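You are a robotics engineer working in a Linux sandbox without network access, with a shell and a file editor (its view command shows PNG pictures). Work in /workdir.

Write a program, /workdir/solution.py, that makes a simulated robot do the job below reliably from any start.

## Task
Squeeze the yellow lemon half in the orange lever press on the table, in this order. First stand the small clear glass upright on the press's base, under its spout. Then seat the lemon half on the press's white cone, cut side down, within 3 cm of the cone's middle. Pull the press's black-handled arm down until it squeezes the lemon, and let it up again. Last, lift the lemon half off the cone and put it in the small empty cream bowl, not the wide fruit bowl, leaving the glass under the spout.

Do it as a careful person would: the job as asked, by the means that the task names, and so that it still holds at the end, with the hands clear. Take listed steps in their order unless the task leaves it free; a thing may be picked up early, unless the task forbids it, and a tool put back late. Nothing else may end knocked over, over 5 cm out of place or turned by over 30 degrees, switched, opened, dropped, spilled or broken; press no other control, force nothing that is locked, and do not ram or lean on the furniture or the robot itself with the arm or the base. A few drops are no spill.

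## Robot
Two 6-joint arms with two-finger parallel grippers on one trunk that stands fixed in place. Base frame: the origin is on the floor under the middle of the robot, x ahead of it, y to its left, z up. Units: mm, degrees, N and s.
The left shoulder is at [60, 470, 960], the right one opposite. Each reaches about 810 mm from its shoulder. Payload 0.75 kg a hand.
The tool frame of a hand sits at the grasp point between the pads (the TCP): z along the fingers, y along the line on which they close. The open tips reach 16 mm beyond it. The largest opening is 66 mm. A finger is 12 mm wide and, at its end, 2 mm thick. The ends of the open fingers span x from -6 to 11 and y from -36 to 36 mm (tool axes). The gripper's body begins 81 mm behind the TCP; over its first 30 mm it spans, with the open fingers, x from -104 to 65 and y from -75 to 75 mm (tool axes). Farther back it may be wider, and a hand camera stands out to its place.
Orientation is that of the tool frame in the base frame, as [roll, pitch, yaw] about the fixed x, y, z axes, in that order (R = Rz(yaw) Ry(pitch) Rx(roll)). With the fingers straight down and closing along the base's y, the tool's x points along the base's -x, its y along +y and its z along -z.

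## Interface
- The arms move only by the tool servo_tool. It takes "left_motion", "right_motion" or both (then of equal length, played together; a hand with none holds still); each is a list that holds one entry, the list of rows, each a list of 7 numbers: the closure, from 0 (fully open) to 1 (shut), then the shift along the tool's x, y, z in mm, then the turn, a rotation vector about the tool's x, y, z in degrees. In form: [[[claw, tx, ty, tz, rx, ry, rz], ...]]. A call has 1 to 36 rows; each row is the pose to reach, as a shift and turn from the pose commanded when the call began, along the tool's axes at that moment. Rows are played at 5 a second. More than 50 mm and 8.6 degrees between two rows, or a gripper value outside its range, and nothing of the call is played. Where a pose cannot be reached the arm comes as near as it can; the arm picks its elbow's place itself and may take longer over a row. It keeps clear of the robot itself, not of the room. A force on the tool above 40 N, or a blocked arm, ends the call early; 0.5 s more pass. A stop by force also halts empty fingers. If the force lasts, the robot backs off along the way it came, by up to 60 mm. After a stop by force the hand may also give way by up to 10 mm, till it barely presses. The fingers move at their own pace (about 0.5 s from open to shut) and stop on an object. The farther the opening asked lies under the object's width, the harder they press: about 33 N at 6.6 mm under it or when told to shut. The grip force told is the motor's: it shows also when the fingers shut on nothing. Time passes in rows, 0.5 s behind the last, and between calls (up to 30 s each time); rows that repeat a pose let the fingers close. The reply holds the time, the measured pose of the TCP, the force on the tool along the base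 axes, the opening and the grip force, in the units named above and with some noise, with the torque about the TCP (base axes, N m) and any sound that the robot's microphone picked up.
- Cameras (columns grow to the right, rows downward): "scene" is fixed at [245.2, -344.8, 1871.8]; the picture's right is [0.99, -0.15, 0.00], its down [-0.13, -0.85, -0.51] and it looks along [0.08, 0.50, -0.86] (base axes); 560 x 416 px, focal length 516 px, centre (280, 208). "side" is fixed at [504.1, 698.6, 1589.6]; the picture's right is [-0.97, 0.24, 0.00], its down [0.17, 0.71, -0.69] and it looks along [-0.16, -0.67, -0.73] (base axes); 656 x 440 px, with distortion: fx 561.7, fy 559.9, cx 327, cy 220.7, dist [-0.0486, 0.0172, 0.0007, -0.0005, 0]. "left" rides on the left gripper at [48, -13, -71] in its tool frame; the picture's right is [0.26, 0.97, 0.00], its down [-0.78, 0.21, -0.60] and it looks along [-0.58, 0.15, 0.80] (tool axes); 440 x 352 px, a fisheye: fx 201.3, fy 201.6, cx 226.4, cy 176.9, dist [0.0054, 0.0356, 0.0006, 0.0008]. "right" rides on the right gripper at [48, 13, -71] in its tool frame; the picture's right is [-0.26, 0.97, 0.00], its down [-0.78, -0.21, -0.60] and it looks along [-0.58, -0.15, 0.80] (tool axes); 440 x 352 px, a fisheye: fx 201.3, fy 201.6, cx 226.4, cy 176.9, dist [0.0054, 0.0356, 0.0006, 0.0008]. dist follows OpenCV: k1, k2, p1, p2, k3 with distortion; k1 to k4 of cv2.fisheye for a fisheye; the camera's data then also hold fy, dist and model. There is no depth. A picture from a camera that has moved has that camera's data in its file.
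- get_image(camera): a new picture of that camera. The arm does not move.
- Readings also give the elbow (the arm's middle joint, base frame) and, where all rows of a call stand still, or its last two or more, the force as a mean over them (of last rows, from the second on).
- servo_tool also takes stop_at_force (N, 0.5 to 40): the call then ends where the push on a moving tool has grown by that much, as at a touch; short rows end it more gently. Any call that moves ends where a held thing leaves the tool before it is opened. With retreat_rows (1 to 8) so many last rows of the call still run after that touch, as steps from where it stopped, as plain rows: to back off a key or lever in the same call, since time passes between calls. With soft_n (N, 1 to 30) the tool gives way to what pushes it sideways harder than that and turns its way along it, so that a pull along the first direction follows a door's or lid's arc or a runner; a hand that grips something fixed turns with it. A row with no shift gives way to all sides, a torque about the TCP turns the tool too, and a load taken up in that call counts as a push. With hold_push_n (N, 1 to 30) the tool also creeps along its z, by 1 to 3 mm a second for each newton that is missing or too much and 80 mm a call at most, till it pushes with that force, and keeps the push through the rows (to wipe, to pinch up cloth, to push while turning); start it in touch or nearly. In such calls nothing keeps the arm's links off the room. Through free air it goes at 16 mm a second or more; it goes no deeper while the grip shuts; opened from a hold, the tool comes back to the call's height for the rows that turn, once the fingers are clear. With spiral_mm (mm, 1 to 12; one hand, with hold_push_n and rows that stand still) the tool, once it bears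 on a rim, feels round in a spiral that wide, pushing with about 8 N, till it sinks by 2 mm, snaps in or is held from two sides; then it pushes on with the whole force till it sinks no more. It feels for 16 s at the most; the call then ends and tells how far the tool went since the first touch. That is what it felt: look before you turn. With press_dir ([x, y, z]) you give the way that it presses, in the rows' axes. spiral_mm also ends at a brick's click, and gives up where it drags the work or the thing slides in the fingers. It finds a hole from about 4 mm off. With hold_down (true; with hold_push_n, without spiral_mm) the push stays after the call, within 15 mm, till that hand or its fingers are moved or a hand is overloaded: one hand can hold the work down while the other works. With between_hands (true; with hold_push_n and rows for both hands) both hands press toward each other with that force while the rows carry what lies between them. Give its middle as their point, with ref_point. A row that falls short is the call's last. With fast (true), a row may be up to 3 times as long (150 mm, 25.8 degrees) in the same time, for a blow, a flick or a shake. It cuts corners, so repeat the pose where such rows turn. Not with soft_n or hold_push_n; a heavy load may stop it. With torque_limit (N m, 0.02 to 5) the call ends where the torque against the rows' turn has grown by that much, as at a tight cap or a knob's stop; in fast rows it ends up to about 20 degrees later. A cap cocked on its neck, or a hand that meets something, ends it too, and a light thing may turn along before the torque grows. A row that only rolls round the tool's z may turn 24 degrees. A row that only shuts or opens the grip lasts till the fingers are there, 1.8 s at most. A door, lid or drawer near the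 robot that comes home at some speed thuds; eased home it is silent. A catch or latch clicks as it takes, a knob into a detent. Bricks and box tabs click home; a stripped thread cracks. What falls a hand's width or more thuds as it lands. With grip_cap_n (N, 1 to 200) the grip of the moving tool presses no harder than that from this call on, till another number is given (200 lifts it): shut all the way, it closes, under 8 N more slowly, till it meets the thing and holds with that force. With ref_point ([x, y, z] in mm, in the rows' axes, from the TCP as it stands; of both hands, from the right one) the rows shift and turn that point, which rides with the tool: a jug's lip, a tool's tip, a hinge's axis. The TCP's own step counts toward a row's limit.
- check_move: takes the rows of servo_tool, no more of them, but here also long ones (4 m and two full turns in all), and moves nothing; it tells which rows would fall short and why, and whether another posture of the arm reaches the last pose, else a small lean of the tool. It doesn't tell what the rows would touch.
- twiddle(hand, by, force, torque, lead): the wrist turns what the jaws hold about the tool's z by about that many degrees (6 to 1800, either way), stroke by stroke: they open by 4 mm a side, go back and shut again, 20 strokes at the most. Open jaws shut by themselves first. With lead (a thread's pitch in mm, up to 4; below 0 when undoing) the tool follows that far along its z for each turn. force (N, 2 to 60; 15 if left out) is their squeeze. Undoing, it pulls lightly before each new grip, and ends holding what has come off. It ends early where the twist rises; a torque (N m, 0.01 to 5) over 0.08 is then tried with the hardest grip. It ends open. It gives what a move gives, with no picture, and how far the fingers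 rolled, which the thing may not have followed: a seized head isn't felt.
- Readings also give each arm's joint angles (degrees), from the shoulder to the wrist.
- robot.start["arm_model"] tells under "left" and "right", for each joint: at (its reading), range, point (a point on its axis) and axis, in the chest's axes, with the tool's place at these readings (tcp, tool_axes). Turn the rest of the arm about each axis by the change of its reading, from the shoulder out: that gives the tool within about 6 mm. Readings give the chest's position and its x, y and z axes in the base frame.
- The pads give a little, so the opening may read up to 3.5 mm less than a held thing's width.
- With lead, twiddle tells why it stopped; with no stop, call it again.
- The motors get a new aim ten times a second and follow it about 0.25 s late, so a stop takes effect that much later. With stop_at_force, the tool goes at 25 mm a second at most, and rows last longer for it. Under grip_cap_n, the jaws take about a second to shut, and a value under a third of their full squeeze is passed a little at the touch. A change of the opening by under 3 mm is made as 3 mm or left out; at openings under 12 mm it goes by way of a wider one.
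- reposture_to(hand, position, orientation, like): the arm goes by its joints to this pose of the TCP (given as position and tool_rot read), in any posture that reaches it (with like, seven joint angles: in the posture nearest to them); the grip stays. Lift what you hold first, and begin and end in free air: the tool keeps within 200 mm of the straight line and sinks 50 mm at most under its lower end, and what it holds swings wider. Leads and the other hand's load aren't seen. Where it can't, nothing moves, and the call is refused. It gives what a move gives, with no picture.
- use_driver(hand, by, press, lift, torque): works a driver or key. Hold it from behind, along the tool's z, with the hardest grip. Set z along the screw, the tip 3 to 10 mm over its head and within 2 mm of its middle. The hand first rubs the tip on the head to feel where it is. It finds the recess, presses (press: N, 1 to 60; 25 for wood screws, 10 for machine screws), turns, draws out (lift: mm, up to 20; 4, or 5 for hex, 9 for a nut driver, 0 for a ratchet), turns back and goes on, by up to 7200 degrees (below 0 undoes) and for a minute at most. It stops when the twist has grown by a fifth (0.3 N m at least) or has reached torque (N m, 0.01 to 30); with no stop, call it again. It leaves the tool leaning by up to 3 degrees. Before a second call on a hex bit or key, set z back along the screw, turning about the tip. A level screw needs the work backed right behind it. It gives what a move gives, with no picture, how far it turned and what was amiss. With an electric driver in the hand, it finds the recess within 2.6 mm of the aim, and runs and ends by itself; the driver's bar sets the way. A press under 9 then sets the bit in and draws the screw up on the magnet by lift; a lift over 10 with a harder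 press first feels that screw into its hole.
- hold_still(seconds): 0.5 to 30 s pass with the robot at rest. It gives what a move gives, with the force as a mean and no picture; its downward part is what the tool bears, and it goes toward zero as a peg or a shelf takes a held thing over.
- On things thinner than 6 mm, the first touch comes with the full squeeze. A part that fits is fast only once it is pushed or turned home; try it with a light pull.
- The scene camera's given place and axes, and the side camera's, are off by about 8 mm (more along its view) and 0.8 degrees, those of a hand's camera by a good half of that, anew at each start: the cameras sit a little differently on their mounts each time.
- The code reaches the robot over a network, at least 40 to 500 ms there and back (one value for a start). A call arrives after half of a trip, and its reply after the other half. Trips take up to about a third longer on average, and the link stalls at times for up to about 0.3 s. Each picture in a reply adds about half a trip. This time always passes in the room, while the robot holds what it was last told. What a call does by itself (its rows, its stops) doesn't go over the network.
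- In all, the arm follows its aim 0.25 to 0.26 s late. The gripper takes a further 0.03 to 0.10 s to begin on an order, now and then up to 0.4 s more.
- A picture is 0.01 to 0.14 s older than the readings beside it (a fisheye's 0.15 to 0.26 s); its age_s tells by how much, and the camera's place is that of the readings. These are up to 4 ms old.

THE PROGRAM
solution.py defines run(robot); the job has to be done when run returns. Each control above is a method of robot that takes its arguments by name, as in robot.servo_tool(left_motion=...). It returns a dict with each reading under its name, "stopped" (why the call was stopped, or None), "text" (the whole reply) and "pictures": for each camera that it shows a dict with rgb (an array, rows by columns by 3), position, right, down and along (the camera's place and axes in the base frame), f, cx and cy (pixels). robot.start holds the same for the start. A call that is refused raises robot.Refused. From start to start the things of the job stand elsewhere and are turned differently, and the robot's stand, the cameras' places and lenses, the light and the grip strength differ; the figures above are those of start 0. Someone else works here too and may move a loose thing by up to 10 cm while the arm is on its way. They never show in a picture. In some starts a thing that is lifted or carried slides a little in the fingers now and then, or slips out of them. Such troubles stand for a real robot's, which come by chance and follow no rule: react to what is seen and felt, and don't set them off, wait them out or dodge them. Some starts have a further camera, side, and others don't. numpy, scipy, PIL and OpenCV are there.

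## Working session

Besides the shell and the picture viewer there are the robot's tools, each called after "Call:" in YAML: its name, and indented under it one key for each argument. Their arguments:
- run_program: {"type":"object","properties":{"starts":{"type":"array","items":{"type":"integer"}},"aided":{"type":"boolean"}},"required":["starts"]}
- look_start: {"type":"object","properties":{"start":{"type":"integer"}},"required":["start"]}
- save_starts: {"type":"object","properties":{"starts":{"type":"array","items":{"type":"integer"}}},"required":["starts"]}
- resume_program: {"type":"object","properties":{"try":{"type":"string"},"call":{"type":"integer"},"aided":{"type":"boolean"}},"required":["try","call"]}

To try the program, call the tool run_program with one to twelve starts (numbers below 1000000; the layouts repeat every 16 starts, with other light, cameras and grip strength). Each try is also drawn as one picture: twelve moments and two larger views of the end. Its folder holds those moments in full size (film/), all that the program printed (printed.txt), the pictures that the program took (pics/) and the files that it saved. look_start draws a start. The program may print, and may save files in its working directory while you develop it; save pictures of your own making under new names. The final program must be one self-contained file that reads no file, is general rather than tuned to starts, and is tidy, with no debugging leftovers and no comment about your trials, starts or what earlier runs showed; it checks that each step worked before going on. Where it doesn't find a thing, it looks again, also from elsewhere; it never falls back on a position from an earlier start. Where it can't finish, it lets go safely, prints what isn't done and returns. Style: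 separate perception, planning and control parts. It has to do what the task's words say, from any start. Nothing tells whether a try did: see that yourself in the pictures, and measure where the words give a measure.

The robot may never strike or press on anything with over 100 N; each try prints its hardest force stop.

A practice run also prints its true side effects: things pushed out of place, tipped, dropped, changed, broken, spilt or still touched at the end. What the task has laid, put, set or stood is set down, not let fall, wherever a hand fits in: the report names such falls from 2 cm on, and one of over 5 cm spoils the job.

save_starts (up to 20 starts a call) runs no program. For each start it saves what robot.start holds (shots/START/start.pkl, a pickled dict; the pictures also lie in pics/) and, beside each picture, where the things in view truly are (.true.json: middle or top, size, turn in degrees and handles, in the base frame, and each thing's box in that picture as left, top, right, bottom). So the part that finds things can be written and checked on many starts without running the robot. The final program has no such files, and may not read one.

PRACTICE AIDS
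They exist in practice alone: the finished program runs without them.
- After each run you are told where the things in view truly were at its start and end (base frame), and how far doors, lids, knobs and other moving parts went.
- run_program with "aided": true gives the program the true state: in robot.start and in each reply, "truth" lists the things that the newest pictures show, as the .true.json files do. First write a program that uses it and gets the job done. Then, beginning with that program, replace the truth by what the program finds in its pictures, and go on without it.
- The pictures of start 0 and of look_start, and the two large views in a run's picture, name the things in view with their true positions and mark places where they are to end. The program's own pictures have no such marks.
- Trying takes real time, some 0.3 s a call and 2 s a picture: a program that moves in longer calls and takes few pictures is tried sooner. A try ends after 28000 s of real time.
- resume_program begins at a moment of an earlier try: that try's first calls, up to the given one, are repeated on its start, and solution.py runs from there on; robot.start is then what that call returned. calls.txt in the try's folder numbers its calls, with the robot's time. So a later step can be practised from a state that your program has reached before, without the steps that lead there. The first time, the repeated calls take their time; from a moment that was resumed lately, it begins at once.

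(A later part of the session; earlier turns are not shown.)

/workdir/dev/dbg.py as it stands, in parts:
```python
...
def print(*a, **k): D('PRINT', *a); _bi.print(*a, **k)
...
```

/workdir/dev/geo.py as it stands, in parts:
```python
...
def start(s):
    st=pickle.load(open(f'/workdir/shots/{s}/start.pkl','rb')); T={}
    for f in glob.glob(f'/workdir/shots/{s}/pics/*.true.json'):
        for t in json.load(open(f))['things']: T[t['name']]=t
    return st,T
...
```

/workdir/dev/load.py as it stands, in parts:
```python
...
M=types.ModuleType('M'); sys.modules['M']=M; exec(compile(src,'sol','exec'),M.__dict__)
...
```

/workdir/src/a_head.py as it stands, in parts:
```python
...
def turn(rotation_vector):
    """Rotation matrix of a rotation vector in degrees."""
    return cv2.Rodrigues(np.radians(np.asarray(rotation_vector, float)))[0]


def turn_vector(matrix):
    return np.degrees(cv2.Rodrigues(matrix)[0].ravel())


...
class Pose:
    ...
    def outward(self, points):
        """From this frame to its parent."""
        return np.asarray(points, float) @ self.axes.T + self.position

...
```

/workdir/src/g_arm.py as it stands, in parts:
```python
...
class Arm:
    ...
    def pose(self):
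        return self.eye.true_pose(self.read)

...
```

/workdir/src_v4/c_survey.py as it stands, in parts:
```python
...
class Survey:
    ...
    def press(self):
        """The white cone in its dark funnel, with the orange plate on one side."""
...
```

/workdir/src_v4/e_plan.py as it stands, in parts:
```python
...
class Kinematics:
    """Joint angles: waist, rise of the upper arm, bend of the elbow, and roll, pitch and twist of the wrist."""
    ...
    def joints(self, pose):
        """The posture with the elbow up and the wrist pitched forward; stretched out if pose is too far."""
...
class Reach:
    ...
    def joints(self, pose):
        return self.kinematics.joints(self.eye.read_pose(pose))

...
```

```bash
cd /workdir; cat src/h_job.py
```

```text
# ======================================================================================
# Control: finding things and handling them
# ======================================================================================

class Lost(Trouble):
    """A thing is not where it was believed to be."""

    def __init__(self, name):
        super().__init__(f"the {name} is not where it was")
        self.name = name


class Lookout:
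    """Keeps the layout up to date, and looks again from elsewhere for what is missing."""

    def __init__(self, robot, arms):
        self.robot, self.arms = robot, arms
        self.layout = None
        self.misses = []        # (name, place) where a hand looked in vain

    def _fixed_surveys(self):
        for name in ("scene", "side"):
            if name in self.robot.start["pictures"]:
                yield Survey(Camera(self.robot.get_image(camera=name)["pictures"][name]))

    def _surveys_from_home(self):
        for arm, azimuth in zip(self.arms, (-45, 45)):
            arm.move(Pose(arm.home.position, tool_axes(azimuth, 10)))
            yield Survey(Camera(self.robot.get_image(camera=arm.side)["pictures"][arm.side]))

    def find_press(self):
        for survey in itertools.chain(self._fixed_surveys(), self._surveys_from_home()):
            press = survey.press()
            if press is not None:
                places = {name: next(iter(survey.candidates(name)), None) for name in HandView.SHAPES}
                self.layout = Layout(press, **places)
                self._note_table(survey, np.zeros(3))
                return
        raise Trouble("the press was not found")

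    def _note_table(self, survey, shift):
        layout, clutter = self.layout, survey.clutter() + shift[:2]
        for thing in filter(None, (layout.press, layout.glass, layout.lemon, layout.bowl)):
            clutter = clutter[np.linalg.norm(clutter - thing.position[:2], axis=1) > 65]
        layout.clutter, layout.free_spots = clutter, [spot.shifted(shift) for spot in survey.free_spots()]

    def overlook(self, arm):
        """Shows the press to a hand, which ties its readings to the world."""
        for swing in (0, -25, 25):
            arm.travel(overlook_pose(arm.reach, self.layout.press.position, swing), self.layout)
            view = arm.look(self.layout)
            if view.sees_press:
                return view
        raise Lost("press")

    def park(self, arm):
        if arm.read.distance(arm.home) > 30:
            arm.travel(arm.eye.true_pose(arm.home), self.layout)

    def _surveys(self, around):
        """Ever new views of the table, each with the shift from its own frame to the world."""
        layout = self.layout
        for arm in self.arms:
            self.park(arm)
        for survey in self._fixed_surveys():
            press = survey.press()
            if press is not None and press.distance(layout.press) > 55:
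                layout.press = press
                for arm in self.arms:
                    arm.eye.forget()
            yield survey, np.zeros(3) if press is None else layout.press.position - press.position
        for arm in sorted(self.arms, key=lambda arm: abs(arm.home.position[1] - around.position[1])):
            self.overlook(arm)
            for swing in (0, 25):
                arm.travel(overlook_pose(arm.reach, around.position, swing), layout)
                yield Survey(arm.look(layout).camera), np.zeros(3)
            self.park(arm)

    def find_again(self, name):
        """Searches for a thing anew; places where a hand has already looked for it in vain come last."""
        layout, doubtful = self.layout, []
        last = getattr(layout, name)
        if name == "press":
            next(self._surveys(last))
            return
        if name == "lemon":
            layout.lemon = None
            layout.lemon = self.overlook(self.arms[0]).lemon_on_press()
            if layout.lemon is not None:
                return
        for survey, shift in self._surveys(last or layout.stand):
            for place in (candidate.shifted(shift) for candidate in survey.candidates(name)):
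                if name == "glass" and last is not None and place.distance(last) > 190:
                    continue
                misses = sum(missed == name and place.distance(spot) < 25 for missed, spot in self.misses)
                doubtful.append((misses, len(doubtful), place))
                if not misses:
                    setattr(layout, name, layout.supported(place))
                    self._note_table(survey, shift)
                    return
        if not doubtful:
            raise Trouble(f"the {name} was not found")
        setattr(layout, name, layout.supported(min(doubtful)[2]))

    def see(self, arm, name):
        """Finds a thing with a hand's camera from near by."""
        layout, view = self.layout, arm.look(self.layout)
        place = getattr(layout, name)
        if name == "lemon" and layout.on_press(place):
            seen = view.lemon_on_press()
        else:
            seen = view.search(name, place)
        if seen is None:
            self.misses.append((name, place))
            raise Lost(name)
        setattr(layout, name, seen)
        return seen

    def confirm(self, arm, name):
        """Looks once more from close up; tells whether the thing is still where it was seen."""
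        layout, view = self.layout, arm.look(self.layout)
        place = getattr(layout, name)
        if name == "lemon" and layout.on_press(place):
            seen = view.lemon_pose([place], 2.5, 3.0)
        else:
            seen = view.locate(name, place, 4.0)
        if seen is None or seen.distance(place) > 10:
            return False
        setattr(layout, name, seen)
        return True


class Handling:
    """Takes hold of the glass, the lemon and the lever, and lets go of them."""

    def __init__(self, lookout):
        self.lookout, self.layout = lookout, lookout.layout

    def _come_near(self, arm, name, planner, way_of):
        """Goes to the last stop before a thing, and follows it if it is moved; gives the plan from there on."""
        if arm.eye.fixed_at is None:
            self.lookout.overlook(arm)
        for _ in range(4):
            plan, planned_for = planner(), getattr(self.layout, name)
            if plan.merit < 0:
                raise Trouble(f"the {arm.side} hand cannot get at the {name}")
            arm.travel(plan.way[0], self.layout)
            seen = self.lookout.see(arm, name)
            if seen.distance(planned_for) > 24 or abs(seen.lean - planned_for.lean) > 10:
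                continue
            way = way_of(plan.grasp, seen, plan.azimuth)
            if name == "glass":
                arm.open_to(PINCH_OPENING)
            arm.move(way[1], step=14)
            if self.lookout.confirm(arm, name):
                return replace(plan, way=way_of(plan.grasp, getattr(self.layout, name), plan.azimuth))
            arm.move(way[0], step=14)
            self.lookout.see(arm, name)
        raise Lost(name)

    def carry_glass(self, arm, goal):
        layout = self.layout
        pick = self._come_near(arm, "glass", lambda: plan_glass_pick(arm.reach, layout, goal), glass_pick_way)
        carry = plan_glass_carry(arm.reach, layout, goal, pick.grasp, pick.way[-1])
        if carry.merit < 0:
            raise Trouble("the glass cannot be carried from where it stands")
        try:
            arm.move(pick.way[-1], step=9, touching=True)
            arm.grip(25)
            self._feel_glass(arm)
            for pose, step in zip(carry.way, (8, 12, 8, 8)):
                if arm.pose.distance(pose) > 3:
                    arm.move(pose, step=step)
                    self._feel_glass(arm)
                    arm.look(layout)
        finally:
            self._stand_glass(arm, pick.grasp)
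        arm.move(backed(arm.pose, 40, 25))
        self.lookout.see(arm, "glass")

    @staticmethod
    def _feel_glass(arm):
        if not 1.5 < arm.opening < 14:
            raise Lost("glass")

    def _stand_glass(self, arm, grasp):
        """Stands the glass on what is under it, and draws the hand out."""
        glass = arm.pose.then(grasp.tool.inverse())
        if arm.gripping:
            self.layout.glass = self.layout.supported(glass.shifted(GLASS_SWING * forward_of(arm.pose)))
            if arm.opening > 1.5:
                arm.move(arm.pose.shifted((self.layout.glass.position[2] - glass.position[2] - 1) * UP),
                         step=3, touching=True)
                arm.relax()
            arm.open_to(17)
        arm.move(arm.pose.drawn_back(60), step=10)
        arm.open_to(FULL_OPENING)

    def take_lemon(self, arm, planner):
        layout = self.layout
        plan = self._come_near(arm, "lemon", planner, lemon_pick_way)
        if layout.on_press(layout.lemon):
            self._straddle_lemon(arm, plan)
        else:
            arm.move(plan.way[-1], step=7, touching=True)
        arm.grip(20)
        if not 46 < arm.opening < 63:
            arm.open_to(FULL_OPENING)
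            raise Lost("lemon")
        arm.lemon = arm.pose.inverse().then(layout.lemon)
        arm.move(arm.pose.shifted(30 * UP), step=7)
        self.check_lemon(arm)

    def _straddle_lemon(self, arm, plan):
        """Brings the fingers down on both sides of the lemon on the press, where a brush would topple it."""
        for _ in range(5):
            arm.ease_to(lemon_pick_way(plan.grasp, self.layout.lemon, plan.azimuth)[-2])
            if not self.lookout.confirm(arm, "lemon"):
                raise Lost("lemon")
            miss = plan.grasp.at(self.layout.lemon, plan.azimuth).position - arm.pose.position
            if abs(miss @ arm.pose.axes[:, 1]) < 0.9 and abs(miss @ forward_of(arm.pose)) < 2.5:
                break
        arm.nod(miss[2])

    def check_lemon(self, arm):
        """Makes sure that the hand still holds the lemon, and sees how it lies in the fingers."""
        if arm.opening < 40:
            raise Lost("lemon")
        view = arm.look(self.layout)
        seen = view.lemon_pose([view.tool.then(arm.lemon)]) or view.lemon_pose([view.tool.then(arm.lemon)], 7.0, 15.0)
        if seen is not None:
            arm.lemon = view.tool.inverse().then(seen)
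        return view, seen

    def seat_lemon(self, arm):
        """Sets the held lemon on the cone and lets go."""
        plan = plan_lemon_seat(arm.reach, self.layout, Grasp.holding(arm.lemon))
        if plan.merit < 0:
            raise Trouble("the lemon cannot be seated as it is held")
        arm.travel(plan.way[0], self.layout)
        if not self.check_lemon(arm)[0].sees_press:
            raise Lost("press")
        arm.move(self._level_over(arm, self.layout.cone.position + 14 * UP), step=12)
        self._balance_lemon(arm)
        arm.relax()
        arm.open_to(FULL_OPENING)
        self.layout.lemon = self.layout.cone
        arm.nod(16)
        arm.move(backed(arm.pose, 70, 30), step=12)

    @staticmethod
    def _level_over(arm, place):
        """The tool's pose that holds the lemon level with its cut face at place."""
        lemon = arm.pose.then(arm.lemon)
        return Pose(place, turn_onto(lemon.axes[:, 2]).T @ lemon.axes).then(arm.lemon.inverse())

    def _balance_lemon(self, arm):
        """The cone's top is a few millimetres wide, so the lemon has to touch it level and right over its middle."""
        touching = False
        for attempt in range(22):
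            view, lemon = self.check_lemon(arm)
            cone = view.cone_top()
            if lemon is None or cone is None:
                arm.ease_to(self._level_over(arm, self.layout.cone.position + 8 * UP))
                touching = False
                continue
            miss = np.linalg.norm((lemon.outward(LEMON_MIDDLE) - cone)[:2])
            gap = (lemon.position - cone) @ lemon.axes[:, 2]
            slack = 1 + attempt / 20 + 0.5 * touching
            if miss > 0.6 * slack or lemon.lean > 1.2 * slack or gap > 7:
                arm.ease_to(self._level_over(arm, cone + 3 * UP))
                touching = False
            elif touching and gap < 1.2:
                return
            else:
                arm.nod(-max(gap, 0) - 0.8)
                touching = True
        raise Trouble("the lemon could not be centred on the cone")

    def lay_lemon(self, arm, spot=None):
        """Lays the held lemon on a spot of the table or, without one, in the bowl."""
        layout = self.layout
        for _ in range(4):
            goal = spot or layout.bowl
            plan = plan_lemon_lay(arm.reach, layout, goal, Grasp.holding(arm.lemon))
            if plan.merit < 0:
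                raise Trouble("the lemon cannot be laid down as it is held")
            arm.travel(plan.way[0], layout)
            held, _ = arm.lemon, self.check_lemon(arm)
            if spot is None and self.lookout.see(arm, "bowl").distance(goal) > 24 or held.distance(arm.lemon) > 4:
                continue
            arm.move(lemon_lay_way(plan.grasp, spot or layout.bowl, plan.azimuth)[1], step=14)
            if spot is not None or self.lookout.confirm(arm, "bowl"):
                break
        else:
            raise Lost("bowl")
        way = lemon_lay_way(plan.grasp, spot or layout.bowl, plan.azimuth)
        arm.move(way[2], step=7, touching=True)
        arm.relax()
        layout.lemon = spot or layout.bowl.shifted(BOWL_FLOOR * UP)
        arm.open_to(FULL_OPENING)
        arm.move(way[1], way[0], step=12)

    def pull_lever(self, arm):
        """Squeezes the seated lemon, and tells whether the lever came to bear on it."""
        layout = self.layout
        plan = plan_lever(arm.reach, layout)
        if plan.merit < 0:
            raise Trouble("the lever is out of reach")
        arm.travel(plan.way[0], layout)
        if not layout.seated(self.lookout.see(arm, "lemon")):
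            return False
        try:
            arm.move(plan.way[1], step=12)
            arm.look(layout)
            arm.grip(15)
            if not 10 < arm.opening < 30:
                raise Trouble("the hand missed the handle")
            return self._stroke(arm, layout.lever(LEVER_REST).inverse().then(arm.pose))
        finally:
            arm.open_to(FULL_OPENING)
            arm.move(arm.pose.drawn_back(65), step=14)

    def _stroke(self, arm, grip):
        """Pulls until the lever stays behind its aim.  The pull is kept short: under it the lemon creeps off the cone."""
        def lean():
            x, _, z = self.layout.lever(0).inward(arm.pose.then(grip.inverse()).outward(HANDLE_AT * UP))
            return np.degrees(np.arctan2(-x, z))

        def swing(start, end, step):
            leans = np.linspace(start, end, int(abs(end - start) / step) + 2)[1:]
            arm.follow([arm.reach.joints(self.layout.lever(value).then(grip)) for value in leans], touching=True)
        aim = LEVER_ON_LEMON - 7
        try:
            swing(LEVER_REST, aim, 4.0)
            free_lag = np.clip(aim - lean(), -1, 2)
            while aim - lean() < free_lag + 2.6 and aim < LEVER_ON_LEMON + 14:
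                swing(aim, aim + 2, 1.5)
                aim += 2
            return abs(lean() - LEVER_ON_LEMON) < 8
        finally:
            reached = max(lean(), LEVER_REST + 7)
            swing(reached, reached - 7, 1.2)
            swing(reached - 7, LEVER_REST - 0.5, 4.0)


# ======================================================================================
# Control: the job
# ======================================================================================

class Job:
    """Each step tries once and tells whether it is done; persist repeats it."""

    TRIES = 7
    GOOD_ENOUGH = 0.4
    SEAT_TILTS, ANY_TILTS = (52, 48, 56, 44), (40, 52, 28, 16, 4, 64, 76, -8)

    def __init__(self, robot):
        self.robot = robot
        self.left, self.right = self.arms = Arm(robot, "left"), Arm(robot, "right")
        self.lookout = Lookout(robot, self.arms)
        self.layout = self.handling = None

    def look_around(self):
        if self.layout is None:
            self.lookout.find_press()
            self.layout, self.handling = self.lookout.layout, Handling(self.lookout)
        view = self.lookout.overlook(self.left)
        for name in HandView.SHAPES:
            place = getattr(self.layout, name)
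            if place is None:
                raise Lost(name)
            setattr(self.layout, name, view.locate(name, place, 10.0) or place)
        return True

    def _use(self, arm):
        for other in self.arms:
            if other is not arm:
                self.lookout.park(other)
        return arm

    def stand_glass(self):
        layout = self.layout
        arm, goal = self._route_for_glass()
        self.handling.carry_glass(self._use(arm), goal)
        return layout.glass.distance(layout.stand) < 17

    def _route_for_glass(self):
        """Which arm takes the glass, and whether straight to the spout or first to where the left one gets at it."""
        layout, routes = self.layout, []
        stopovers = (spot for spot in spots_by_liking(layout)[:12:2]
                     if plan_glass_pick(self.left.reach, replace(layout, glass=spot), layout.stand).merit > 0.5)
        for goal in itertools.chain([layout.stand], itertools.islice(stopovers, 2)):
            for arm in self.arms:
                routes.append((plan_glass_pick(arm.reach, layout, goal).merit, -len(routes), arm, goal))
                if routes[-1][0] > self.GOOD_ENOUGH:
                    return arm, goal
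        return max(routes)[2:]

    def seat_lemon(self):
        layout, arm = self.layout, self.left

        def planner():
            return plan_lemon_pick(arm.reach, layout, self.SEAT_TILTS,
                                   lambda grasp: plan_lemon_seat(arm.reach, layout, grasp).merit)
        if arm.lemon is None and planner().merit > 0.15:
            self.handling.take_lemon(self._use(arm), planner)
        if arm.lemon is None or not 35 < Grasp.holding(arm.lemon).tilt < 65:
            self._shift_lemon()
            return False
        self.handling.seat_lemon(arm)
        return layout.seated(self.lookout.see(arm, "lemon"))

    def _shift_lemon(self):
        """Lays the lemon on a free spot from where the left hand can take it well."""
        layout = self.layout
        for spot in spots_by_liking(layout)[:24:2]:
            if plan_lemon_pick(self.left.reach, replace(layout, lemon=spot), self.SEAT_TILTS, lambda _: 1).merit < 0.6:
                continue
            for arm in self.arms:
                if arm.lemon is None and not self.left.lemon and self._planner_for_laying(arm, spot)().merit > 0.1:
                    self.handling.take_lemon(self._use(arm), self._planner_for_laying(arm, spot))
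                if arm.lemon is not None:
                    self.handling.lay_lemon(arm, spot)
                    self.lookout.see(arm, "lemon")
                    return
        raise Trouble("no hand can get at the lemon")

    def _planner_for_laying(self, arm, spot=None):
        layout = self.layout
        return lambda: plan_lemon_pick(arm.reach, layout, self.ANY_TILTS, lambda grasp: plan_lemon_lay(
            arm.reach, layout, spot or layout.bowl, grasp).merit)

    def squeeze_lemon(self):
        if not self.layout.seated(self.layout.lemon):
            self.persist(self.seat_lemon)
        squeezed = self.handling.pull_lever(self._use(self.left))
        self.layout.lemon = self.left.look(self.layout).lemon_on_press() or self.layout.lemon
        return squeezed

    def bowl_lemon(self):
        layout, arm = self.layout, self.left
        if arm.lemon is None:
            if self._planner_for_laying(arm)().merit < 0:
                self._shift_lemon()
            self.handling.take_lemon(self._use(arm), self._planner_for_laying(arm))
        self.handling.lay_lemon(arm)
        lemons = Survey(arm.look(layout).camera).lemons(BOWL_FLOOR)
        if not any(lemon.distance(layout.bowl) < 40 for lemon in lemons):
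            self.lookout.find_again("lemon")
        return layout.lemon.distance(layout.bowl) < 40

    def persist(self, step):
        """Repeats a step until it is done, and searches for whatever gets lost meanwhile."""
        lost, reason = None, "it did not come off"
        for _ in range(self.TRIES):
            try:
                if lost is not None:
                    self.lookout.find_again(lost)
                    lost = None
                if step():
                    return
            except (Trouble, self.robot.Refused) as trouble:
                reason = str(trouble)
                print(f"{step.__name__}: {reason}")
                lost = self._recover() or getattr(trouble, "name", lost)
        raise Trouble(reason)

    def _recover(self):
        """Frees the hands after a trouble; tells if the lemon has slipped out of one."""
        lost = None
        for arm in self.arms:
            if arm.lemon is not None and arm.opening < 40:
                arm.open_to(FULL_OPENING)
                lost = "lemon"
        return lost

    def finish(self):
        """Lays down whatever is still held, and takes both hands clear."""
        for arm in self.arms:
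            if arm.lemon is not None:
                self.handling.lay_lemon(arm, next(iter(spots_by_liking(self.layout)), None))
            self.lookout.park(arm)


def run(robot):
    job = Job(robot)
    steps = [("find the things", job.look_around),
             ("stand the glass under the spout", job.stand_glass),
             ("seat the lemon half on the cone", job.seat_lemon),
             ("squeeze the lemon half", job.squeeze_lemon),
             ("put the lemon half in the small bowl", job.bowl_lemon)]
    try:
        while steps:
            job.persist(steps[0][1])
            steps.pop(0)
    except (Trouble, robot.Refused) as trouble:
        print(f"Not done: {'; '.join(name for name, _ in steps)} ({trouble}).")
    try:
        if job.layout is not None:
            job.finish()
    except (Trouble, robot.Refused) as trouble:
        print(f"Not done: taking the hands clear ({trouble}).")
```

```bash
cd /workdir; cat dev/dbg.py dev/res.py dev/rl.py dev/t23.py dev/load.py dev/ed.py; ls dev runs
```

```text
# ---------------------------------------------------------------- development only
import pickle, time as _time, traceback as _tb, builtins as _bi
np.set_printoptions(precision=1, suppress=True, linewidth=220)
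LOG = []; TXT = []; SPY = []
def D(*a): TXT.append(' '.join(map(str, a)))
def print(*a, **k): D('PRINT', *a); _bi.print(*a, **k)
def _flush():
    pickle.dump(LOG, open('log.pkl', 'wb')); open('dbg.txt', 'w').write('\n'.join(TXT) + '\n')
def _rec(self, f):
    cam, o = self.scene(f.values)
    if LOG: LOG[-1].setdefault('fits', []).append((cam.project(o.points).astype(np.float32), f.shown, f.matched, f.values))
    return f
_solve = EdgeFitter.solve; _refine = EdgeFitter.refine
EdgeFitter.solve = lambda self, *a, **k: _rec(self, _solve(self, *a, **k))
def _refine2(self, v, exact=False):
    f = _refine(self, v, exact)
    if exact and LOG:
        if np.any(v) and LOG[-1].get('fits'): LOG[-1]['coarse'] = LOG[-1]['fits'].pop()
        _rec(self, f)
    return f
EdgeFitter.refine = _refine2
def _cnt():
    f = LOG[-1]['fits'][-1]; return f'{f[2].sum()}/{f[1].sum()}'
class Spy:
    def __init__(s, r): s.r = r; s.start = r.start; s.Refused = r.Refused; s.truth = {}; s.n = 0; s.last = r.start; s._t(r.start); SPY.append(s)
    def _t(s, rep):
        tr = rep.get('truth'); s.fresh = set()
        for t in (tr['things'] if isinstance(tr, dict) else tr) if tr else []: s.truth[t['name']] = t; s.fresh.add(t['name'])
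    def servo_tool(s, **k):
        rep = s.r.servo_tool(**k); s.n += 1; s.last = rep
        h = 'left' if 'left_motion' in k else 'right'
        LOG.append(dict(n=s.n, kind='move', args=k, read={a: b for a, b in rep.items() if a not in ('pictures', 'truth')}))
        extra = ' '.join(l for l in rep['text'].split('\n') if not l.startswith(('left_', 'right_', 'chest', 'clock', 'left joints', 'right joints')))
        who = [f.name for f in _tb.extract_stack() if f.name not in ('_send', 'follow', 'servo_tool')][-2:]
        D(f"  #{s.n} t={rep['clock']} {h[0]} {'.'.join(who)} r{len(k[h+'_motion'][0])} p={rep[h+'_position']} F={rep[h+'_wrist_force']} w={rep[h+'_grip_width']} gf={rep[h+'_grip_force']}", ('STOP ' + str(rep['stopped'])) if rep['stopped'] else '', ('EXTRA ' + extra[:200]) if extra.strip() else '')
        return rep
    def get_image(s, **k):
        rep = s.r.get_image(**k); s.n += 1; s._t(rep)
        LOG.append(dict(n=s.n, kind='pic', cam=k['camera'], pic=rep['pictures'][k['camera']], truth=dict(s.truth), fresh=set(s.fresh), read={a: b for a, b in s.last.items() if a not in ('pictures', 'truth', 'text')}))
        if k['camera'] not in ('left', 'right'): D(f"  #{s.n} picture {k['camera']}")
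        return rep
    def __getattr__(s, a): return getattr(s.r, a)
def _true_press():
    T = SPY[0].truth
    if 'citrus press arm' not in T or 'juice spout stand' not in T: return None
    pv = np.array(T['citrus press arm']['pivot'][:2]); st = np.array(T['juice spout stand']['top'][:2]); u = unit(pv - st)
    return Pose(np.r_[(pv - 82 * u + st + 117 * u) / 2, 745.], turn(azimuth_of(u) * UP))
_N = dict(glass=('juice glass', 45), lemon=('lemon half', 18), bowl=('dessert bowl', 25.7))
def _vs(view, name, p):
    P = _true_press(); n, h = _N[name]; t = SPY[0].truth.get(n)
    if P is None or t is None: return ''
    s = f"| true{'' if n in SPY[0].fresh else '(old)'} {t['centre']} tilt {t['tilt']}"
    if p is not None: s += f" err {P.then(view.press.inverse()).outward(p.outward(h * UP)) - t['centre']}"
    return s
_hv = HandView.__init__
def _hv2(self, eye, picture, opening, press, lemon):
    LOG[-1]['state'] = dict(bias=eye.bias.copy(), shifts=list(eye.mount_shifts), fixed=eye.fixed_at and (eye.fixed_at.position, eye.fixed_at.axes), opening=opening, press=(press.position, press.axes), given=(eye.given_mount.position, eye.given_mount.axes), lemon=lemon and (lemon.position, lemon.axes))
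    _hv(self, eye, picture, opening, press, lemon); T = SPY[0].truth
    D(f"  #{LOG[-1]['n']} view press={self.sees_press} {_cnt()} bias={eye.bias} mount={eye.mount.position-eye.given_mount.position} tool={self.tool.position}", *([f"G{T['juice glass']['centre']}/{T['juice glass']['tilt']}"] if opening < 15 and 'juice glass' in T else []))
HandView.__init__ = _hv2
_loc = HandView.locate
def _loc2(self, name, place, *a, **k):
    r = _loc(self, name, place, *a, **k)
    D(f"     locate {name} {_cnt()} shift={LOG[-1]['fits'][-1][3]} -> {r and r.position}", _vs(self, name, r)); return r
HandView.locate = _loc2
_lp = HandView.lemon_pose
def _lp2(self, guesses, *a, **k):
    n = len(LOG[-1].get('fits', [])); r = _lp(self, guesses, *a, **k); fw = forward_of(self.tool); lf = np.cross(UP, fw)
    if len(guesses) > 1: LOG[-1]['fits'][n:] = LOG[-1]['fits'][-1:]
    o = ''
    if r is not None:
        d = r.outward(LEMON_MIDDLE) - self.press.outward(CONE_TOP * UP + LEMON_MIDDLE)
        o = f"held {self.tool.inward(r.position)} lean f/l {np.degrees(np.arcsin([r.axes[:,2] @ fw, r.axes[:,2] @ lf]))} vs cone f/l/u {np.array([d @ fw, d @ lf, d[2]])}"
        LOG[-1]['lemon'] = (r.position, r.axes, fw)
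    D(f"     lemon_pose x{len(guesses)} {_cnt()}", o or 'None', _vs(self, 'lemon', r)); return r
HandView.lemon_pose = _lp2
_ct = HandView.cone_top
def _ct2(self):
    r = _ct(self); fw = forward_of(self.tool); d = LOG[-1]['fits'][-1][3]; LOG[-1]['cone'] = r
    D(f"     cone_top {_cnt()} f/l/u {np.array([d @ fw, d @ np.cross(UP, fw), d[2]])}", 'None' if r is None else ''); return r
HandView.cone_top = _ct2
def _wrap_plan(n):
    f = globals()[n]
    def g(*a, **k):
        r = f(*a, **k)
        if sum(x.name == 'g' for x in _tb.extract_stack()) == 1: D(f"PLAN {n} {r.merit:.2f}", *([f"tilt {r.grasp.tilt:.0f} y {r.grasp.tool.position[1]:.0f} az {r.azimuth:.0f}"] if r.grasp else []))
        return r
    globals()[n] = g
for _n in ('plan_glass_pick', 'plan_glass_carry', 'plan_lemon_pick', 'plan_lemon_seat', 'plan_lemon_lay', 'plan_lever'): _wrap_plan(_n)
def _wrap_step(c, n):
    f = getattr(c, n)
    def h(self, *a, **k):
        D('STEP', n, *[x for x in a if isinstance(x, str)]); LOG and LOG[-1].setdefault('steps', []).append(n)
        r = f(self, *a, **k); L = self.layout
        D('END', n, r, *([f'{x} {getattr(L, x) and getattr(L, x).position}' for x in ('press', 'glass', 'lemon', 'bowl')] if L else [])); return r
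    h.__name__ = n; setattr(c, n, h)
for _n in ('look_around', 'stand_glass', 'seat_lemon', 'squeeze_lemon', 'bowl_lemon', '_shift_lemon'): _wrap_step(Job, _n)
_wrap_step(Lookout, 'find_again'); _wrap_step(Handling, '_stroke')
_run = run
def run(robot):
    try: _run(Spy(robot))
    except Exception: D(_tb.format_exc()); raise
    finally: _flush(); _bi.print('cpu', round(_time.process_time()), 'calls', len(LOG))
import pickle
def restore(robot, chain, s, side='left'):
    st = pickle.load(open(f'/workdir/shots/{s}/start.pkl', 'rb')); now = robot.start
    L = [e for run, call in chain for e in pickle.load(open(f'/workdir/runs/{run}/log.pkl', 'rb')) if e['n'] <= call]
    robot.start = st; arm = Arm(robot, side)
    for e in L:
        if e['kind'] == 'move':
            if side + '_motion' not in e['args']: continue
            row = e['args'][side + '_motion'][0][-1]; arm.aim = arm.aim.then(Pose(np.array(row[1:4]), turn(row[4:]))); arm.closure = row[0]
            q = arm.joints; arm._take(e['read']); arm.sense = np.where(abs(arm.joints - q) > 0.1, np.sign(arm.joints - q), arm.sense)
        elif 'state' in e and e['cam'] == side: S = e['state']
    arm.eye.bias = S['bias'].copy(); arm.eye.mount_shifts = S['shifts']; arm.eye.fixed_at = Pose(*S['fixed'])
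    return arm, Layout(Pose(*S['press']))
import pickle, numpy as np, io, cv2
from load import M
from geo import tile, press_truth
np.set_printoptions(precision=1,suppress=True,linewidth=200)
def log(run): return {e['n']:e for e in pickle.load(open(f'/workdir/runs/{run}/log.pkl','rb'))}
def view(e):
    S=e['state']; eye=M.HandEye.__new__(M.HandEye); eye.given_mount=M.Pose(*S['given']); eye.mount_shifts=list(S['shifts']); eye.bias=S['bias'].copy(); eye.fixed_at=S['fixed'] and M.Pose(*S['fixed'])
    return M.HandView(eye,e['pic'],S['opening'],M.Pose(*S['press']),S.get('lemon') and M.Pose(*S['lemon']))
# collect broad-prior press fits with their information matrices
import glob, pickle, sys, numpy as np
from load import M
from rl import log
out={}
for d in sorted(glob.glob('/workdir/runs/01[34]_*')):
    run=d.split('/')[-1]; L=log(run); s=int(run.split('start')[1]); st=pickle.load(open(f'/workdir/shots/{s}/start.pkl','rb')); rows=[]
    pics=[e for e in L.values() if e['kind']=='pic' and 'state' in e]
    for i,e in enumerate(pics):
        side=e['cam']; S=e['state']; nxt=[x for x in pics[i+1:] if x['cam']==side]
        if not nxt: continue
        N=nxt[0]['state']; cam=M.Camera(e['pic']); given=M.Pose(*S['given']); read=cam.pose.then(given.inverse())
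        if N['fixed'] is None or np.linalg.norm(N['fixed'][0]-read.position)>1e-6: continue
        eye=M.HandEye.__new__(M.HandEye); eye.given_mount=given; eye.mount_shifts=[x for x in pics if x['cam']==side][-1]['state']['shifts']; eye.bias=N['bias'].copy()
        v=M.HandView.__new__(M.HandView); v.eye=eye; v.opening=S['opening']; v.press=M.Pose(*S['press']); v.lemon=S['lemon'] and M.Pose(*S['lemon'])
        def scene(c):
            k=cam.at(read.nudged(eye.bias+c).then(eye.mount)); return k,M.outline_at(M.press_outline,v.press,k)
        F=M.EdgeFitter(scene,np.repeat([15.,4.],3),v._hider(lemon=True)); f=F.refine(np.zeros(6)); f=F.refine(f.values,exact=True)
        c,ch,px,nm,sh,sl=F._linearise(f.values); A=np.einsum('ni,nij->nj',nm,sl)[f.matched]
        kin=M.Kinematics(st['arm_model'][side],np.array(st['chest position']))
        rows.append(dict(n=e['n'],side=side,read=(read.position,read.axes),q=kin.joints(read),bias=eye.bias+f.values,info=A.T@A,count=f.matched.sum(),press=S['press'],open=S['opening']))
    out[run]=rows; print(run,len(rows),flush=True)
pickle.dump(out,open('/workdir/dev/bias.pkl','wb'))
import glob, sys, types
src=''.join(open(f).read() for f in sorted(glob.glob('/workdir/src/*.py')))
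M=types.ModuleType('M'); sys.modules['M']=M; exec(compile(src,'sol','exec'),M.__dict__)
open('/workdir/dev/sol_all.txt','w').write(src)
def sub(f, a, b, n=1):
    f = '/workdir/src/' + f
    s = open(f).read(); assert s.count(a) >= 1, (f, a); assert n != 1 or s.count(a) == 1, (f, a, s.count(a)); open(f, 'w').write(s.replace(a, b))
dev:
004_start1.fr
004_start13.fr
004_start24.fr
base.py
bias.pkl
chg.py
dbg.py
e1.py
e2.py
e3.py
ed.py
fing0.py
fit0.pkl
fit0.py
geo.py
load.py
mont.py
ov.py
res.py
rl.py
sol_all.txt
t1.py
t10.py
t11.py
t12.py
t13.py
t14.py
t15.py
t16.py
t17.py
t18.py
t19.py
t2.py
t20.py
t21.py
t22.py
t23.py
t3.py
t4.py
t5.py
t6.py
t7.py
t8.py
t9.py
vw.py
x1.py
x2.py
x3.py
x4.py
x5.py
x6.py
x7.py
xc.py

runs:
002_start3
003_start1
003_start9
004_start1
004_start13
004_start24
005_start1
005_start3
006_start1
007_start1
008_start1
009_start1
010_start1
011_start1
012_start1
013_start1
013_start10
013_start3
013_start4
014_start0
014_start11
014_start12
014_start14
014_start15
014_start2
014_start3
014_start5
014_start6
014_start7
014_start8
014_start9
```

```bash
cd /workdir/dev; cat > t24.py <<'EOF'
import pickle, sys, numpy as np
from load import M
np.set_printoptions(precision=1,suppress=True,linewidth=200)
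D=pickle.load(open('bias.pkl','rb'))
def jac(kin,q,read,press):
    # columns: world shift(3), world turn about the press(3), joints(6), camera turn(3), sag shoulder, sag elbow, sag wrist
    J=[]
    for k in range(3): J.append(np.r_[np.eye(3)[k],0,0,0])
    for k in range(3): J.append(np.r_[np.radians(np.cross(np.eye(3)[k],read.position-press)),np.eye(3)[k]])
    p0=kin.pose(q); JJ=[]
    for k in range(6):
        p=kin.pose(q+0.01*np.eye(6)[k]); JJ.append(np.r_[p.position-p0.position,M.turn_vector(p.axes@p0.axes.T)]/0.01)
    J+=JJ
    c=read.outward([48,0,-71])
    for k in range(3): a=read.axes[:,k]; J.append(np.r_[np.radians(np.cross(a,read.position-c)),a])
    # gravity torques about each joint from a mass at the hand
    hand=p0.outward([0,0,-90.]); T=[]
    for k in range(6):
        a=(kin.pose(q+0.01*np.eye(6)[k]).outward([0,0,-90.])-hand)[2]/0.01   # mm per degree
        T.append(-a)
    for k in (1,2,3,4): J.append(JJ[k]*T[k]/5.0)
    return np.array(J).T
def run(prior,qn,rn,verbose=False,const=False):
    errs=[]
    for name,rows in D.items():
        s=int(name.split('start')[1]); st=pickle.load(open(f'/workdir/shots/{s}/start.pkl','rb'))
        for side in ('left','right'):
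            kin=KIN.setdefault((s,side),M.Kinematics(st['arm_model'][side],np.array(st['chest position'])))
            R=[r for r in rows if r['side']==side]
            n=len(prior); x=np.zeros(n+6); P=np.diag(np.r_[prior,np.zeros(6)+1e-3]**2); last=None
            for r in R:
                read=M.Pose(*r['read'])
                if 'J' not in r: r['J']=jac(kin,r['q'],read,r['press'][0])
                H=np.c_[r['J'],np.eye(6)]
                way=0 if last is None else np.linalg.norm(read.position-last.position)/250+np.linalg.norm(M.turn_vector(read.axes@last.axes.T))/50
                if last is not None:
                    keep=np.exp(-way/qn[4]); F=np.diag(np.r_[np.ones(n),np.full(6,keep)]); x=F@x; P=F@P@F.T
                else: keep=0
                P[n:,n:]+=np.diag(np.repeat([qn[0]**2*(1-keep**2)+qn[2]**2,qn[1]**2*(1-keep**2)+qn[3]**2],3))
                pred=H@x; S=H@P@H.T
                Rm=np.linalg.inv(r['info']/rn**2+np.diag(np.repeat([1/15.,1/4.],3)**2))
                e=r['bias']-pred
                if last is not None:
                    Si=np.linalg.inv(S+Rm)
                    errs.append((way,e,r['bias']-lastb,np.sqrt(np.diag(Rm)),0.5*e@Si@e+0.5*np.linalg.slogdet(S+Rm)[1],np.sqrt(np.diag(S)),name,r['n']))
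                K=P@H.T@np.linalg.inv(S+Rm); x=x+K@e; P=P-K@H@P; last=read; lastb=r['bias']
            if verbose and R: print(name,side,len(R),x[:n])
    return errs
KIN={}
def rep(errs):
    for lo,hi in ((0,.1),(.1,.5),(.5,1),(1,2),(2,9)):
        E=[e for e in errs if lo<=e[0]<hi and e[3][:3].max()<4]
        if E: print(f'way {lo}-{hi} n={len(E)} model',np.sqrt(np.mean([e[1]**2 for e in E],0)),'const',np.sqrt(np.mean([e[2]**2 for e in E],0)),'meas',np.sqrt(np.mean([e[3]**2 for e in E],0)),'pred sd',np.sqrt(np.mean([e[5]**2 for e in E],0)))
    print('nll',np.mean([min(e[4],25) for e in errs]))
if __name__=='__main__':
    prior=np.r_[[10]*3,[0.3,0.3,1.5],[1.0,1,1,2,2,2],[0.6]*3,[0.5]*4]
    rep(run(prior,[2,0.5,0.3,0.1,1.0],1.0,True))
EOF
python3 t24.py
```

```text
013_start1 left 32 [-13.2  13.   -0.9  -0.4   0.3  -0.3   0.2  -0.    0.1  -1.1  -0.8  -1.2   0.2   0.7  -0.3  -0.1  -0.2   0.2  -0.1]
013_start1 right 8 [-3.5  6.7 -3.4  0.1  0.  -1.   0.5 -0.  -0.1  0.6 -1.5  0.4 -0.8 -0.2 -0.  -0.  -0.1  0.  -0.1]
013_start10 left 26 [-10.1  -3.3  -0.3  -0.   -0.   -0.   -0.9   0.    0.3   3.   -0.2   2.2  -0.1  -0.1   0.3  -0.1   0.1  -0.1   0.1]
013_start3 left 33 [ 4.8  1.3 -0.4 -0.  -0.2  0.6  0.7  0.9  0.4 -1.   2.7 -1.6 -0.1 -0.1  0.1  0.2  0.4  0.1  0.2]
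013_start3 right 8 [ 3.6 12.2  0.9  0.   0.1  0.6  0.9 -0.1  0.2 -2.3  1.4 -2.  -0.2 -0.1 -0.1  0.2 -0.   0.  -0.1]
013_start4 left 39 [16.7 -2.5 -0.2 -0.  -0.1 -0.5  0.6 -0.1 -0.3  1.   0.2  2.2  0.5 -0.5  0.2  0.   0.2 -0.3  0.2]
014_start0 left 27 [12.1  5.3 -0.4 -0.1  0.1  0.1  1.2 -0.  -0.8 -4.1 -0.3 -1.9  0.1  0.1 -0.   0.1 -0.1  0.   0.1]
014_start11 left 26 [11.3  1.9 -1.4  0.3 -0.2 -1.2  0.3 -0.5 -0.2  2.9  1.7 -0.9 -0.2 -0.4  0.1 -0.1  0.  -0.1  0.1]
014_start11 right 4 [13.2 22.9 -6.1 -0.  -0.  -0.4  0.5  0.  -0.4 -5.1 -0.6 -2.3 -0.2  0.2 -0.3  0.1 -0.1 -0.  -0. ]
014_start12 left 46 [  0.5 -14.3   3.7  -0.1  -0.    0.3  -1.   -0.2   0.3   1.8   0.1  -3.5   0.1  -0.6   0.1  -0.1   0.5  -0.2   0.2]
014_start14 left 25 [-2.5  2.9  1.7  0.  -0.1  0.3  0.3 -0.2  0.1 -1.3  0.9  0.6  0.1 -0.1  0.2 -0.1  0.2 -0.1  0.1]
014_start15 left 29 [ 5.9  7.1 -1.9 -0.1 -0.  -0.5  0.7  0.1 -0.1 -1.2  0.3 -2.1 -0.3 -0.1 -0.1 -0.1  0.1 -0.1  0.1]
014_start2 left 21 [-4.   5.   0.6 -0.1 -0.  -0.2  0.2 -0.1 -0.3  1.7 -3.   2.1 -0.2 -0.2  0.4 -0.   0.1 -0.1  0. ]
014_start3 left 26 [ 3.7  1.8 -0.9  0.  -0.   0.5  0.6  0.1  0.3 -0.9  2.9 -1.7 -0.1 -0.2  0.1 -0.1  0.1 -0.  -0. ]
014_start5 left 22 [ 3.4 -1.1 -2.6 -0.  -0.1  0.3  0.3  0.3 -0.4 -1.8  0.4 -0.6  0.1 -0.2  0.   0.2 -0.1 -0.  -0. ]
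014_start6 left 22 [ 0.6  2.8 -3.8 -0.2  0.1 -0.2  0.2  0.2 -0.3 -1.5 -1.4  1.   0.1  0.1  0.  -0.   0.  -0.   0. ]
014_start6 right 4 [ 2.4  3.4 -2.   0.   0.  -0.4 -0.1  0.   0.2 -1.  -0.5  0.7  0.   0.1  0.  -0.1  0.1 -0.   0. ]
014_start7 left 17 [-3.5  5.2  0.4 -0.2  0.  -0.4  0.  -0.1 -0.3 -0.2  2.3  0.2  0.1 -0.1  0.1  0.3  0.1 -0.   0. ]
014_start7 right 8 [ 0.8  5.8  3.1  0.   0.1 -0.2  0.3 -0.4  0.2  1.2  1.3 -1.8 -0.4 -0.2 -0.2  0.1  0.  -0.  -0. ]
014_start8 left 27 [-21.1  -3.1  -0.7   0.   -0.1   0.5  -1.2   0.2   0.4   3.9  -1.3  -2.   -0.2  -0.3   0.    0.1  -0.   -0.    0. ]
014_start9 left 26 [ 1.4 24.   1.  -0.1 -0.2 -1.9  1.3  0.1  0.3 -2.6  0.1  1.9 -0.1 -0.1  0.1  0.   0.2 -0.2  0.1]
way 0-0.1 n=152 model [0.4 0.4 0.5 0.2 0.3 0.3] const [0.6 0.7 0.8 0.2 0.3 0.3] meas [1.1 1.  0.7 0.5 0.9 3.2] pred sd [0.9 0.8 0.8 0.3 0.4 0.5]
way 0.1-0.5 n=82 model [1.7 0.8 0.9 0.3 0.4 0.4] const [2.  1.1 1.2 0.3 0.5 0.5] meas [1.6 1.2 1.2 0.5 0.9 1.8] pred sd [1.9 1.8 1.7 0.4 0.5 0.5]
way 0.5-1 n=11 model [2.2 2.5 0.7 0.3 0.6 0.3] const [4.5 3.3 3.1 0.7 1.1 0.9] meas [2.2 1.9 1.3 0.6 0.6 1.4] pred sd [3.  2.7 2.4 0.6 0.7 0.6]
way 1-2 n=25 model [3.5 3.6 2.6 0.5 0.7 0.6] const [6.  4.6 4.3 1.1 1.7 1. ] meas [2.3 2.4 2.  0.5 0.7 0.8] pred sd [3.7 3.1 3.3 0.7 0.7 0.7]
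way 2-9 n=32 model [3.  2.1 2.9 0.3 0.7 0.5] const [6.3 7.2 9.5 1.8 2.8 3.1] meas [1.9 2.  1.7 0.3 0.7 0.9] pred sd [3.6 2.9 3.4 0.7 0.7 0.8]
nll 2.226013126674508
```

```bash
cd /workdir/dev; cat > t25.py <<'EOF'
from t24 import *
from scipy.optimize import minimize
def mk(p): 
    p=np.exp(p); return np.r_[10,10,p[0],p[1],p[1],1.2,0.8,p[2],p[2],p[3],p[3],p[3],[p[4]]*3,[p[5]]*4],[p[6],p[7],p[8],p[9],p[10]],p[11]
def f(p): return np.mean([min(e[4],12) for e in run(*mk(p))])
p0=np.log([3,0.2,0.6,2,0.4,0.3,1.5,0.4,0.2,0.1,1.0,0.6])
r=minimize(f,p0,method='Powell',options=dict(maxfev=500,xtol=0.05,ftol=1e-3))
print(np.exp(r.x).round(2).tolist(),r.fun); rep(run(*mk(r.x)))
for name,idx in (('no sag',[5]),('no cam',[4]),('no tilt',[1]),('none',[1,4,5])):
    p=r.x.copy(); p[idx]=-7; print(name); rep(run(*mk(p)))
EOF
time python3 t25.py
```

```text
/workdir/dev/t24.py:45: RuntimeWarning: invalid value encountered in sqrt
  errs.append((way,e,r['bias']-lastb,np.sqrt(np.diag(Rm)),0.5*e@Si@e+0.5*np.linalg.slogdet(S+Rm)[1],np.sqrt(np.diag(S)),name,r['n']))
Traceback (most recent call last):
  File "/workdir/dev/t25.py", line 7, in <module>
    r=minimize(f,p0,method='Powell',options=dict(maxfev=500,xtol=0.05,ftol=1e-3))
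  File "/workdir/dev/t25.py", line 5, in f
    def f(p): return np.mean([min(e[4],12) for e in run(*mk(p))])
                                                    ~~~^^^^^^^^
  File "/workdir/dev/t24.py", line 44, in run
    Si=np.linalg.inv(S+Rm)
numpy.linalg.LinAlgError: Singular matrix

real	0m14.430s
user	0m12.006s
sys	0m2.466s
```

```bash
cd /workdir/dev; cat > t25.py <<'EOF'
from t24 import *
def mk(p): 
    p=np.exp(p); return np.r_[10,10,p[0],p[1],p[1],1.2,0.8,p[2],p[2],p[3],p[3],p[3],[p[4]]*3,[p[5]]*4],[p[6],p[7],p[8],p[9],p[10]],p[11]
def f(p): return np.mean([min(e[4],12) for e in run(*mk(p))])
p=np.log([3,0.2,0.6,2,0.4,0.3,1.5,0.4,0.2,0.1,1.0,0.6]); b=f(p)
for step in (0.6,0.6,0.3):
    for k in range(12):
        for s in (step,-step):
            q=p.copy(); q[k]+=s; v=f(q)
            if v<b-0.003: p,b=q,v; break
print(np.exp(p).round(2).tolist(),b); rep(run(*mk(p)))
for name,idx in (('no sag',[5]),('no cam',[4]),('no tilt',[1]),('none',[1,4,5])):
    q=p.copy(); q[idx]=-7; print(name); rep(run(*mk(q)))
EOF
time python3 t25.py
```

```text
[1.65, 0.27, 0.33, 2.0, 0.4, 0.16, 0.82, 0.16, 0.2, 0.04, 1.82, 0.6] 0.27150635182212574
way 0-0.1 n=158 model [0.7 0.6 0.7 0.2 0.4 0.3] const [0.9 0.7 1.1 0.2 0.4 0.3] meas [0.8 0.8 0.6 0.3 0.6 3.2] pred sd [0.4 0.4 0.4 0.1 0.2 0.2]
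way 0.1-0.5 n=95 model [2.5 1.1 1.2 0.3 0.6 0.5] const [2.9 1.7 1.8 0.4 0.7 0.6] meas [1.5 1.1 1.1 0.4 0.6 1.7] pred sd [0.8 0.7 0.7 0.2 0.2 0.2]
way 0.5-1 n=17 model [2.1 2.8 1.4 0.4 0.6 0.3] const [4.2 3.7 2.9 0.7 1.  0.8] meas [2.  1.8 2.1 0.4 0.6 1.1] pred sd [1.3 1.1 1.  0.2 0.2 0.2]
way 1-2 n=32 model [3.1 3.1 2.4 0.5 0.6 0.5] const [5.5 4.7 4.  1.1 1.5 1. ] meas [2.  2.  1.5 0.3 0.4 0.5] pred sd [2.2 1.8 1.5 0.3 0.3 0.3]
way 2-9 n=44 model [3.6 2.3 2.6 0.5 0.7 0.5] const [5.8 7.2 9.2 1.7 2.7 2.9] meas [2.  1.8 1.4 0.2 0.5 0.6] pred sd [3.2 1.7 2.  0.5 0.4 0.4]
nll 0.43677854854872705
no sag
way 0-0.1 n=158 model [0.7 0.6 0.7 0.2 0.3 0.3] const [0.9 0.7 1.1 0.2 0.4 0.3] meas [0.8 0.8 0.6 0.3 0.6 3.2] pred sd [0.4 0.4 0.4 0.1 0.2 0.2]
way 0.1-0.5 n=95 model [2.5 1.1 1.2 0.3 0.6 0.5] const [2.9 1.7 1.8 0.4 0.7 0.6] meas [1.5 1.1 1.1 0.4 0.6 1.7] pred sd [0.8 0.7 0.7 0.2 0.2 0.2]
way 0.5-1 n=17 model [2.  2.9 1.5 0.4 0.6 0.3] const [4.2 3.7 2.9 0.7 1.  0.8] meas [2.  1.8 2.1 0.4 0.6 1.1] pred sd [1.3 1.1 0.9 0.2 0.2 0.2]
way 1-2 n=32 model [3.1 3.1 2.5 0.5 0.6 0.5] const [5.5 4.7 4.  1.1 1.5 1. ] meas [2.  2.  1.5 0.3 0.4 0.5] pred sd [2.2 1.8 1.3 0.3 0.3 0.3]
way 2-9 n=44 model [3.6 2.4 2.6 0.5 0.7 0.5] const [5.8 7.2 9.2 1.7 2.7 2.9] meas [2.  1.8 1.4 0.2 0.5 0.6] pred sd [3.1 1.7 1.7 0.5 0.4 0.4]
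nll 0.47121694295769445
no cam
way 0-0.1 n=158 model [0.7 0.6 0.7 0.2 0.4 0.3] const [0.9 0.7 1.1 0.2 0.4 0.3] meas [0.8 0.8 0.6 0.3 0.6 3.2] pred sd [0.4 0.4 0.4 0.1 0.2 0.2]
way 0.1-0.5 n=95 model [2.5 1.2 1.2 0.3 0.6 0.5] const [2.9 1.7 1.8 0.4 0.7 0.6] meas [1.5 1.1 1.1 0.4 0.6 1.7] pred sd [0.8 0.7 0.7 0.2 0.2 0.2]
way 0.5-1 n=17 model [2.1 2.7 1.5 0.4 0.6 0.3] const [4.2 3.7 2.9 0.7 1.  0.8] meas [2.  1.8 2.1 0.4 0.6 1.1] pred sd [1.2 1.  0.9 0.2 0.2 0.2]
way 1-2 n=32 model [3.1 3.  2.5 0.6 0.6 0.5] const [5.5 4.7 4.  1.1 1.5 1. ] meas [2.  2.  1.5 0.3 0.4 0.5] pred sd [2.1 1.7 1.4 0.3 0.3 0.3]
way 2-9 n=44 model [3.7 2.3 2.7 0.5 0.8 0.5] const [5.8 7.2 9.2 1.7 2.7 2.9] meas [2.  1.8 1.4 0.2 0.5 0.6] pred sd [3.1 1.6 1.9 0.4 0.3 0.4]
nll 0.6031491585423788
no tilt
way 0-0.1 n=158 model [0.7 0.6 0.7 0.2 0.4 0.3] const [0.9 0.7 1.1 0.2 0.4 0.3] meas [0.8 0.8 0.6 0.3 0.6 3.2] pred sd [0.4 0.4 0.4 0.1 0.2 0.2]
way 0.1-0.5 n=95 model [2.5 1.1 1.2 0.3 0.6 0.5] const [2.9 1.7 1.8 0.4 0.7 0.6] meas [1.5 1.1 1.1 0.4 0.6 1.7] pred sd [0.8 0.7 0.7 0.2 0.2 0.2]
way 0.5-1 n=17 model [1.8 3.  1.4 0.4 0.5 0.3] const [4.2 3.7 2.9 0.7 1.  0.8] meas [2.  1.8 2.1 0.4 0.6 1.1] pred sd [1.3 1.  0.9 0.2 0.2 0.2]
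way 1-2 n=32 model [3.1 3.1 2.4 0.5 0.6 0.5] const [5.5 4.7 4.  1.1 1.5 1. ] meas [2.  2.  1.5 0.3 0.4 0.5] pred sd [2.1 1.7 1.4 0.3 0.3 0.3]
way 2-9 n=44 model [3.4 2.3 2.6 0.5 0.7 0.5] const [5.8 7.2 9.2 1.7 2.7 2.9] meas [2.  1.8 1.4 0.2 0.5 0.6] pred sd [3.1 1.6 1.7 0.5 0.4 0.4]
nll 0.5144201260608834
none
way 0-0.1 n=158 model [0.8 0.6 0.8 0.2 0.4 0.3] const [0.9 0.7 1.1 0.2 0.4 0.3] meas [0.8 0.8 0.6 0.3 0.6 3.2] pred sd [0.4 0.4 0.4 0.1 0.2 0.2]
way 0.1-0.5 n=95 model [2.5 1.3 1.2 0.3 0.6 0.5] const [2.9 1.7 1.8 0.4 0.7 0.6] meas [1.5 1.1 1.1 0.4 0.6 1.7] pred sd [0.8 0.7 0.6 0.1 0.2 0.2]
way 0.5-1 n=17 model [1.6 3.  1.7 0.4 0.5 0.3] const [4.2 3.7 2.9 0.7 1.  0.8] meas [2.  1.8 2.1 0.4 0.6 1.1] pred sd [1.2 1.  0.8 0.2 0.2 0.2]
way 1-2 n=32 model [3.2 3.  2.5 0.6 0.7 0.5] const [5.5 4.7 4.  1.1 1.5 1. ] meas [2.  2.  1.5 0.3 0.4 0.5] pred sd [2.1 1.6 1.2 0.3 0.2 0.3]
way 2-9 n=44 model [3.5 2.4 2.7 0.4 0.8 0.6] const [5.8 7.2 9.2 1.7 2.7 2.9] meas [2.  1.8 1.4 0.2 0.5 0.6] pred sd [3.  1.4 1.4 0.4 0.3 0.3]
nll 0.8366218566403735
real	0m10.834s
user	0m9.284s
sys	0m1.662s
```

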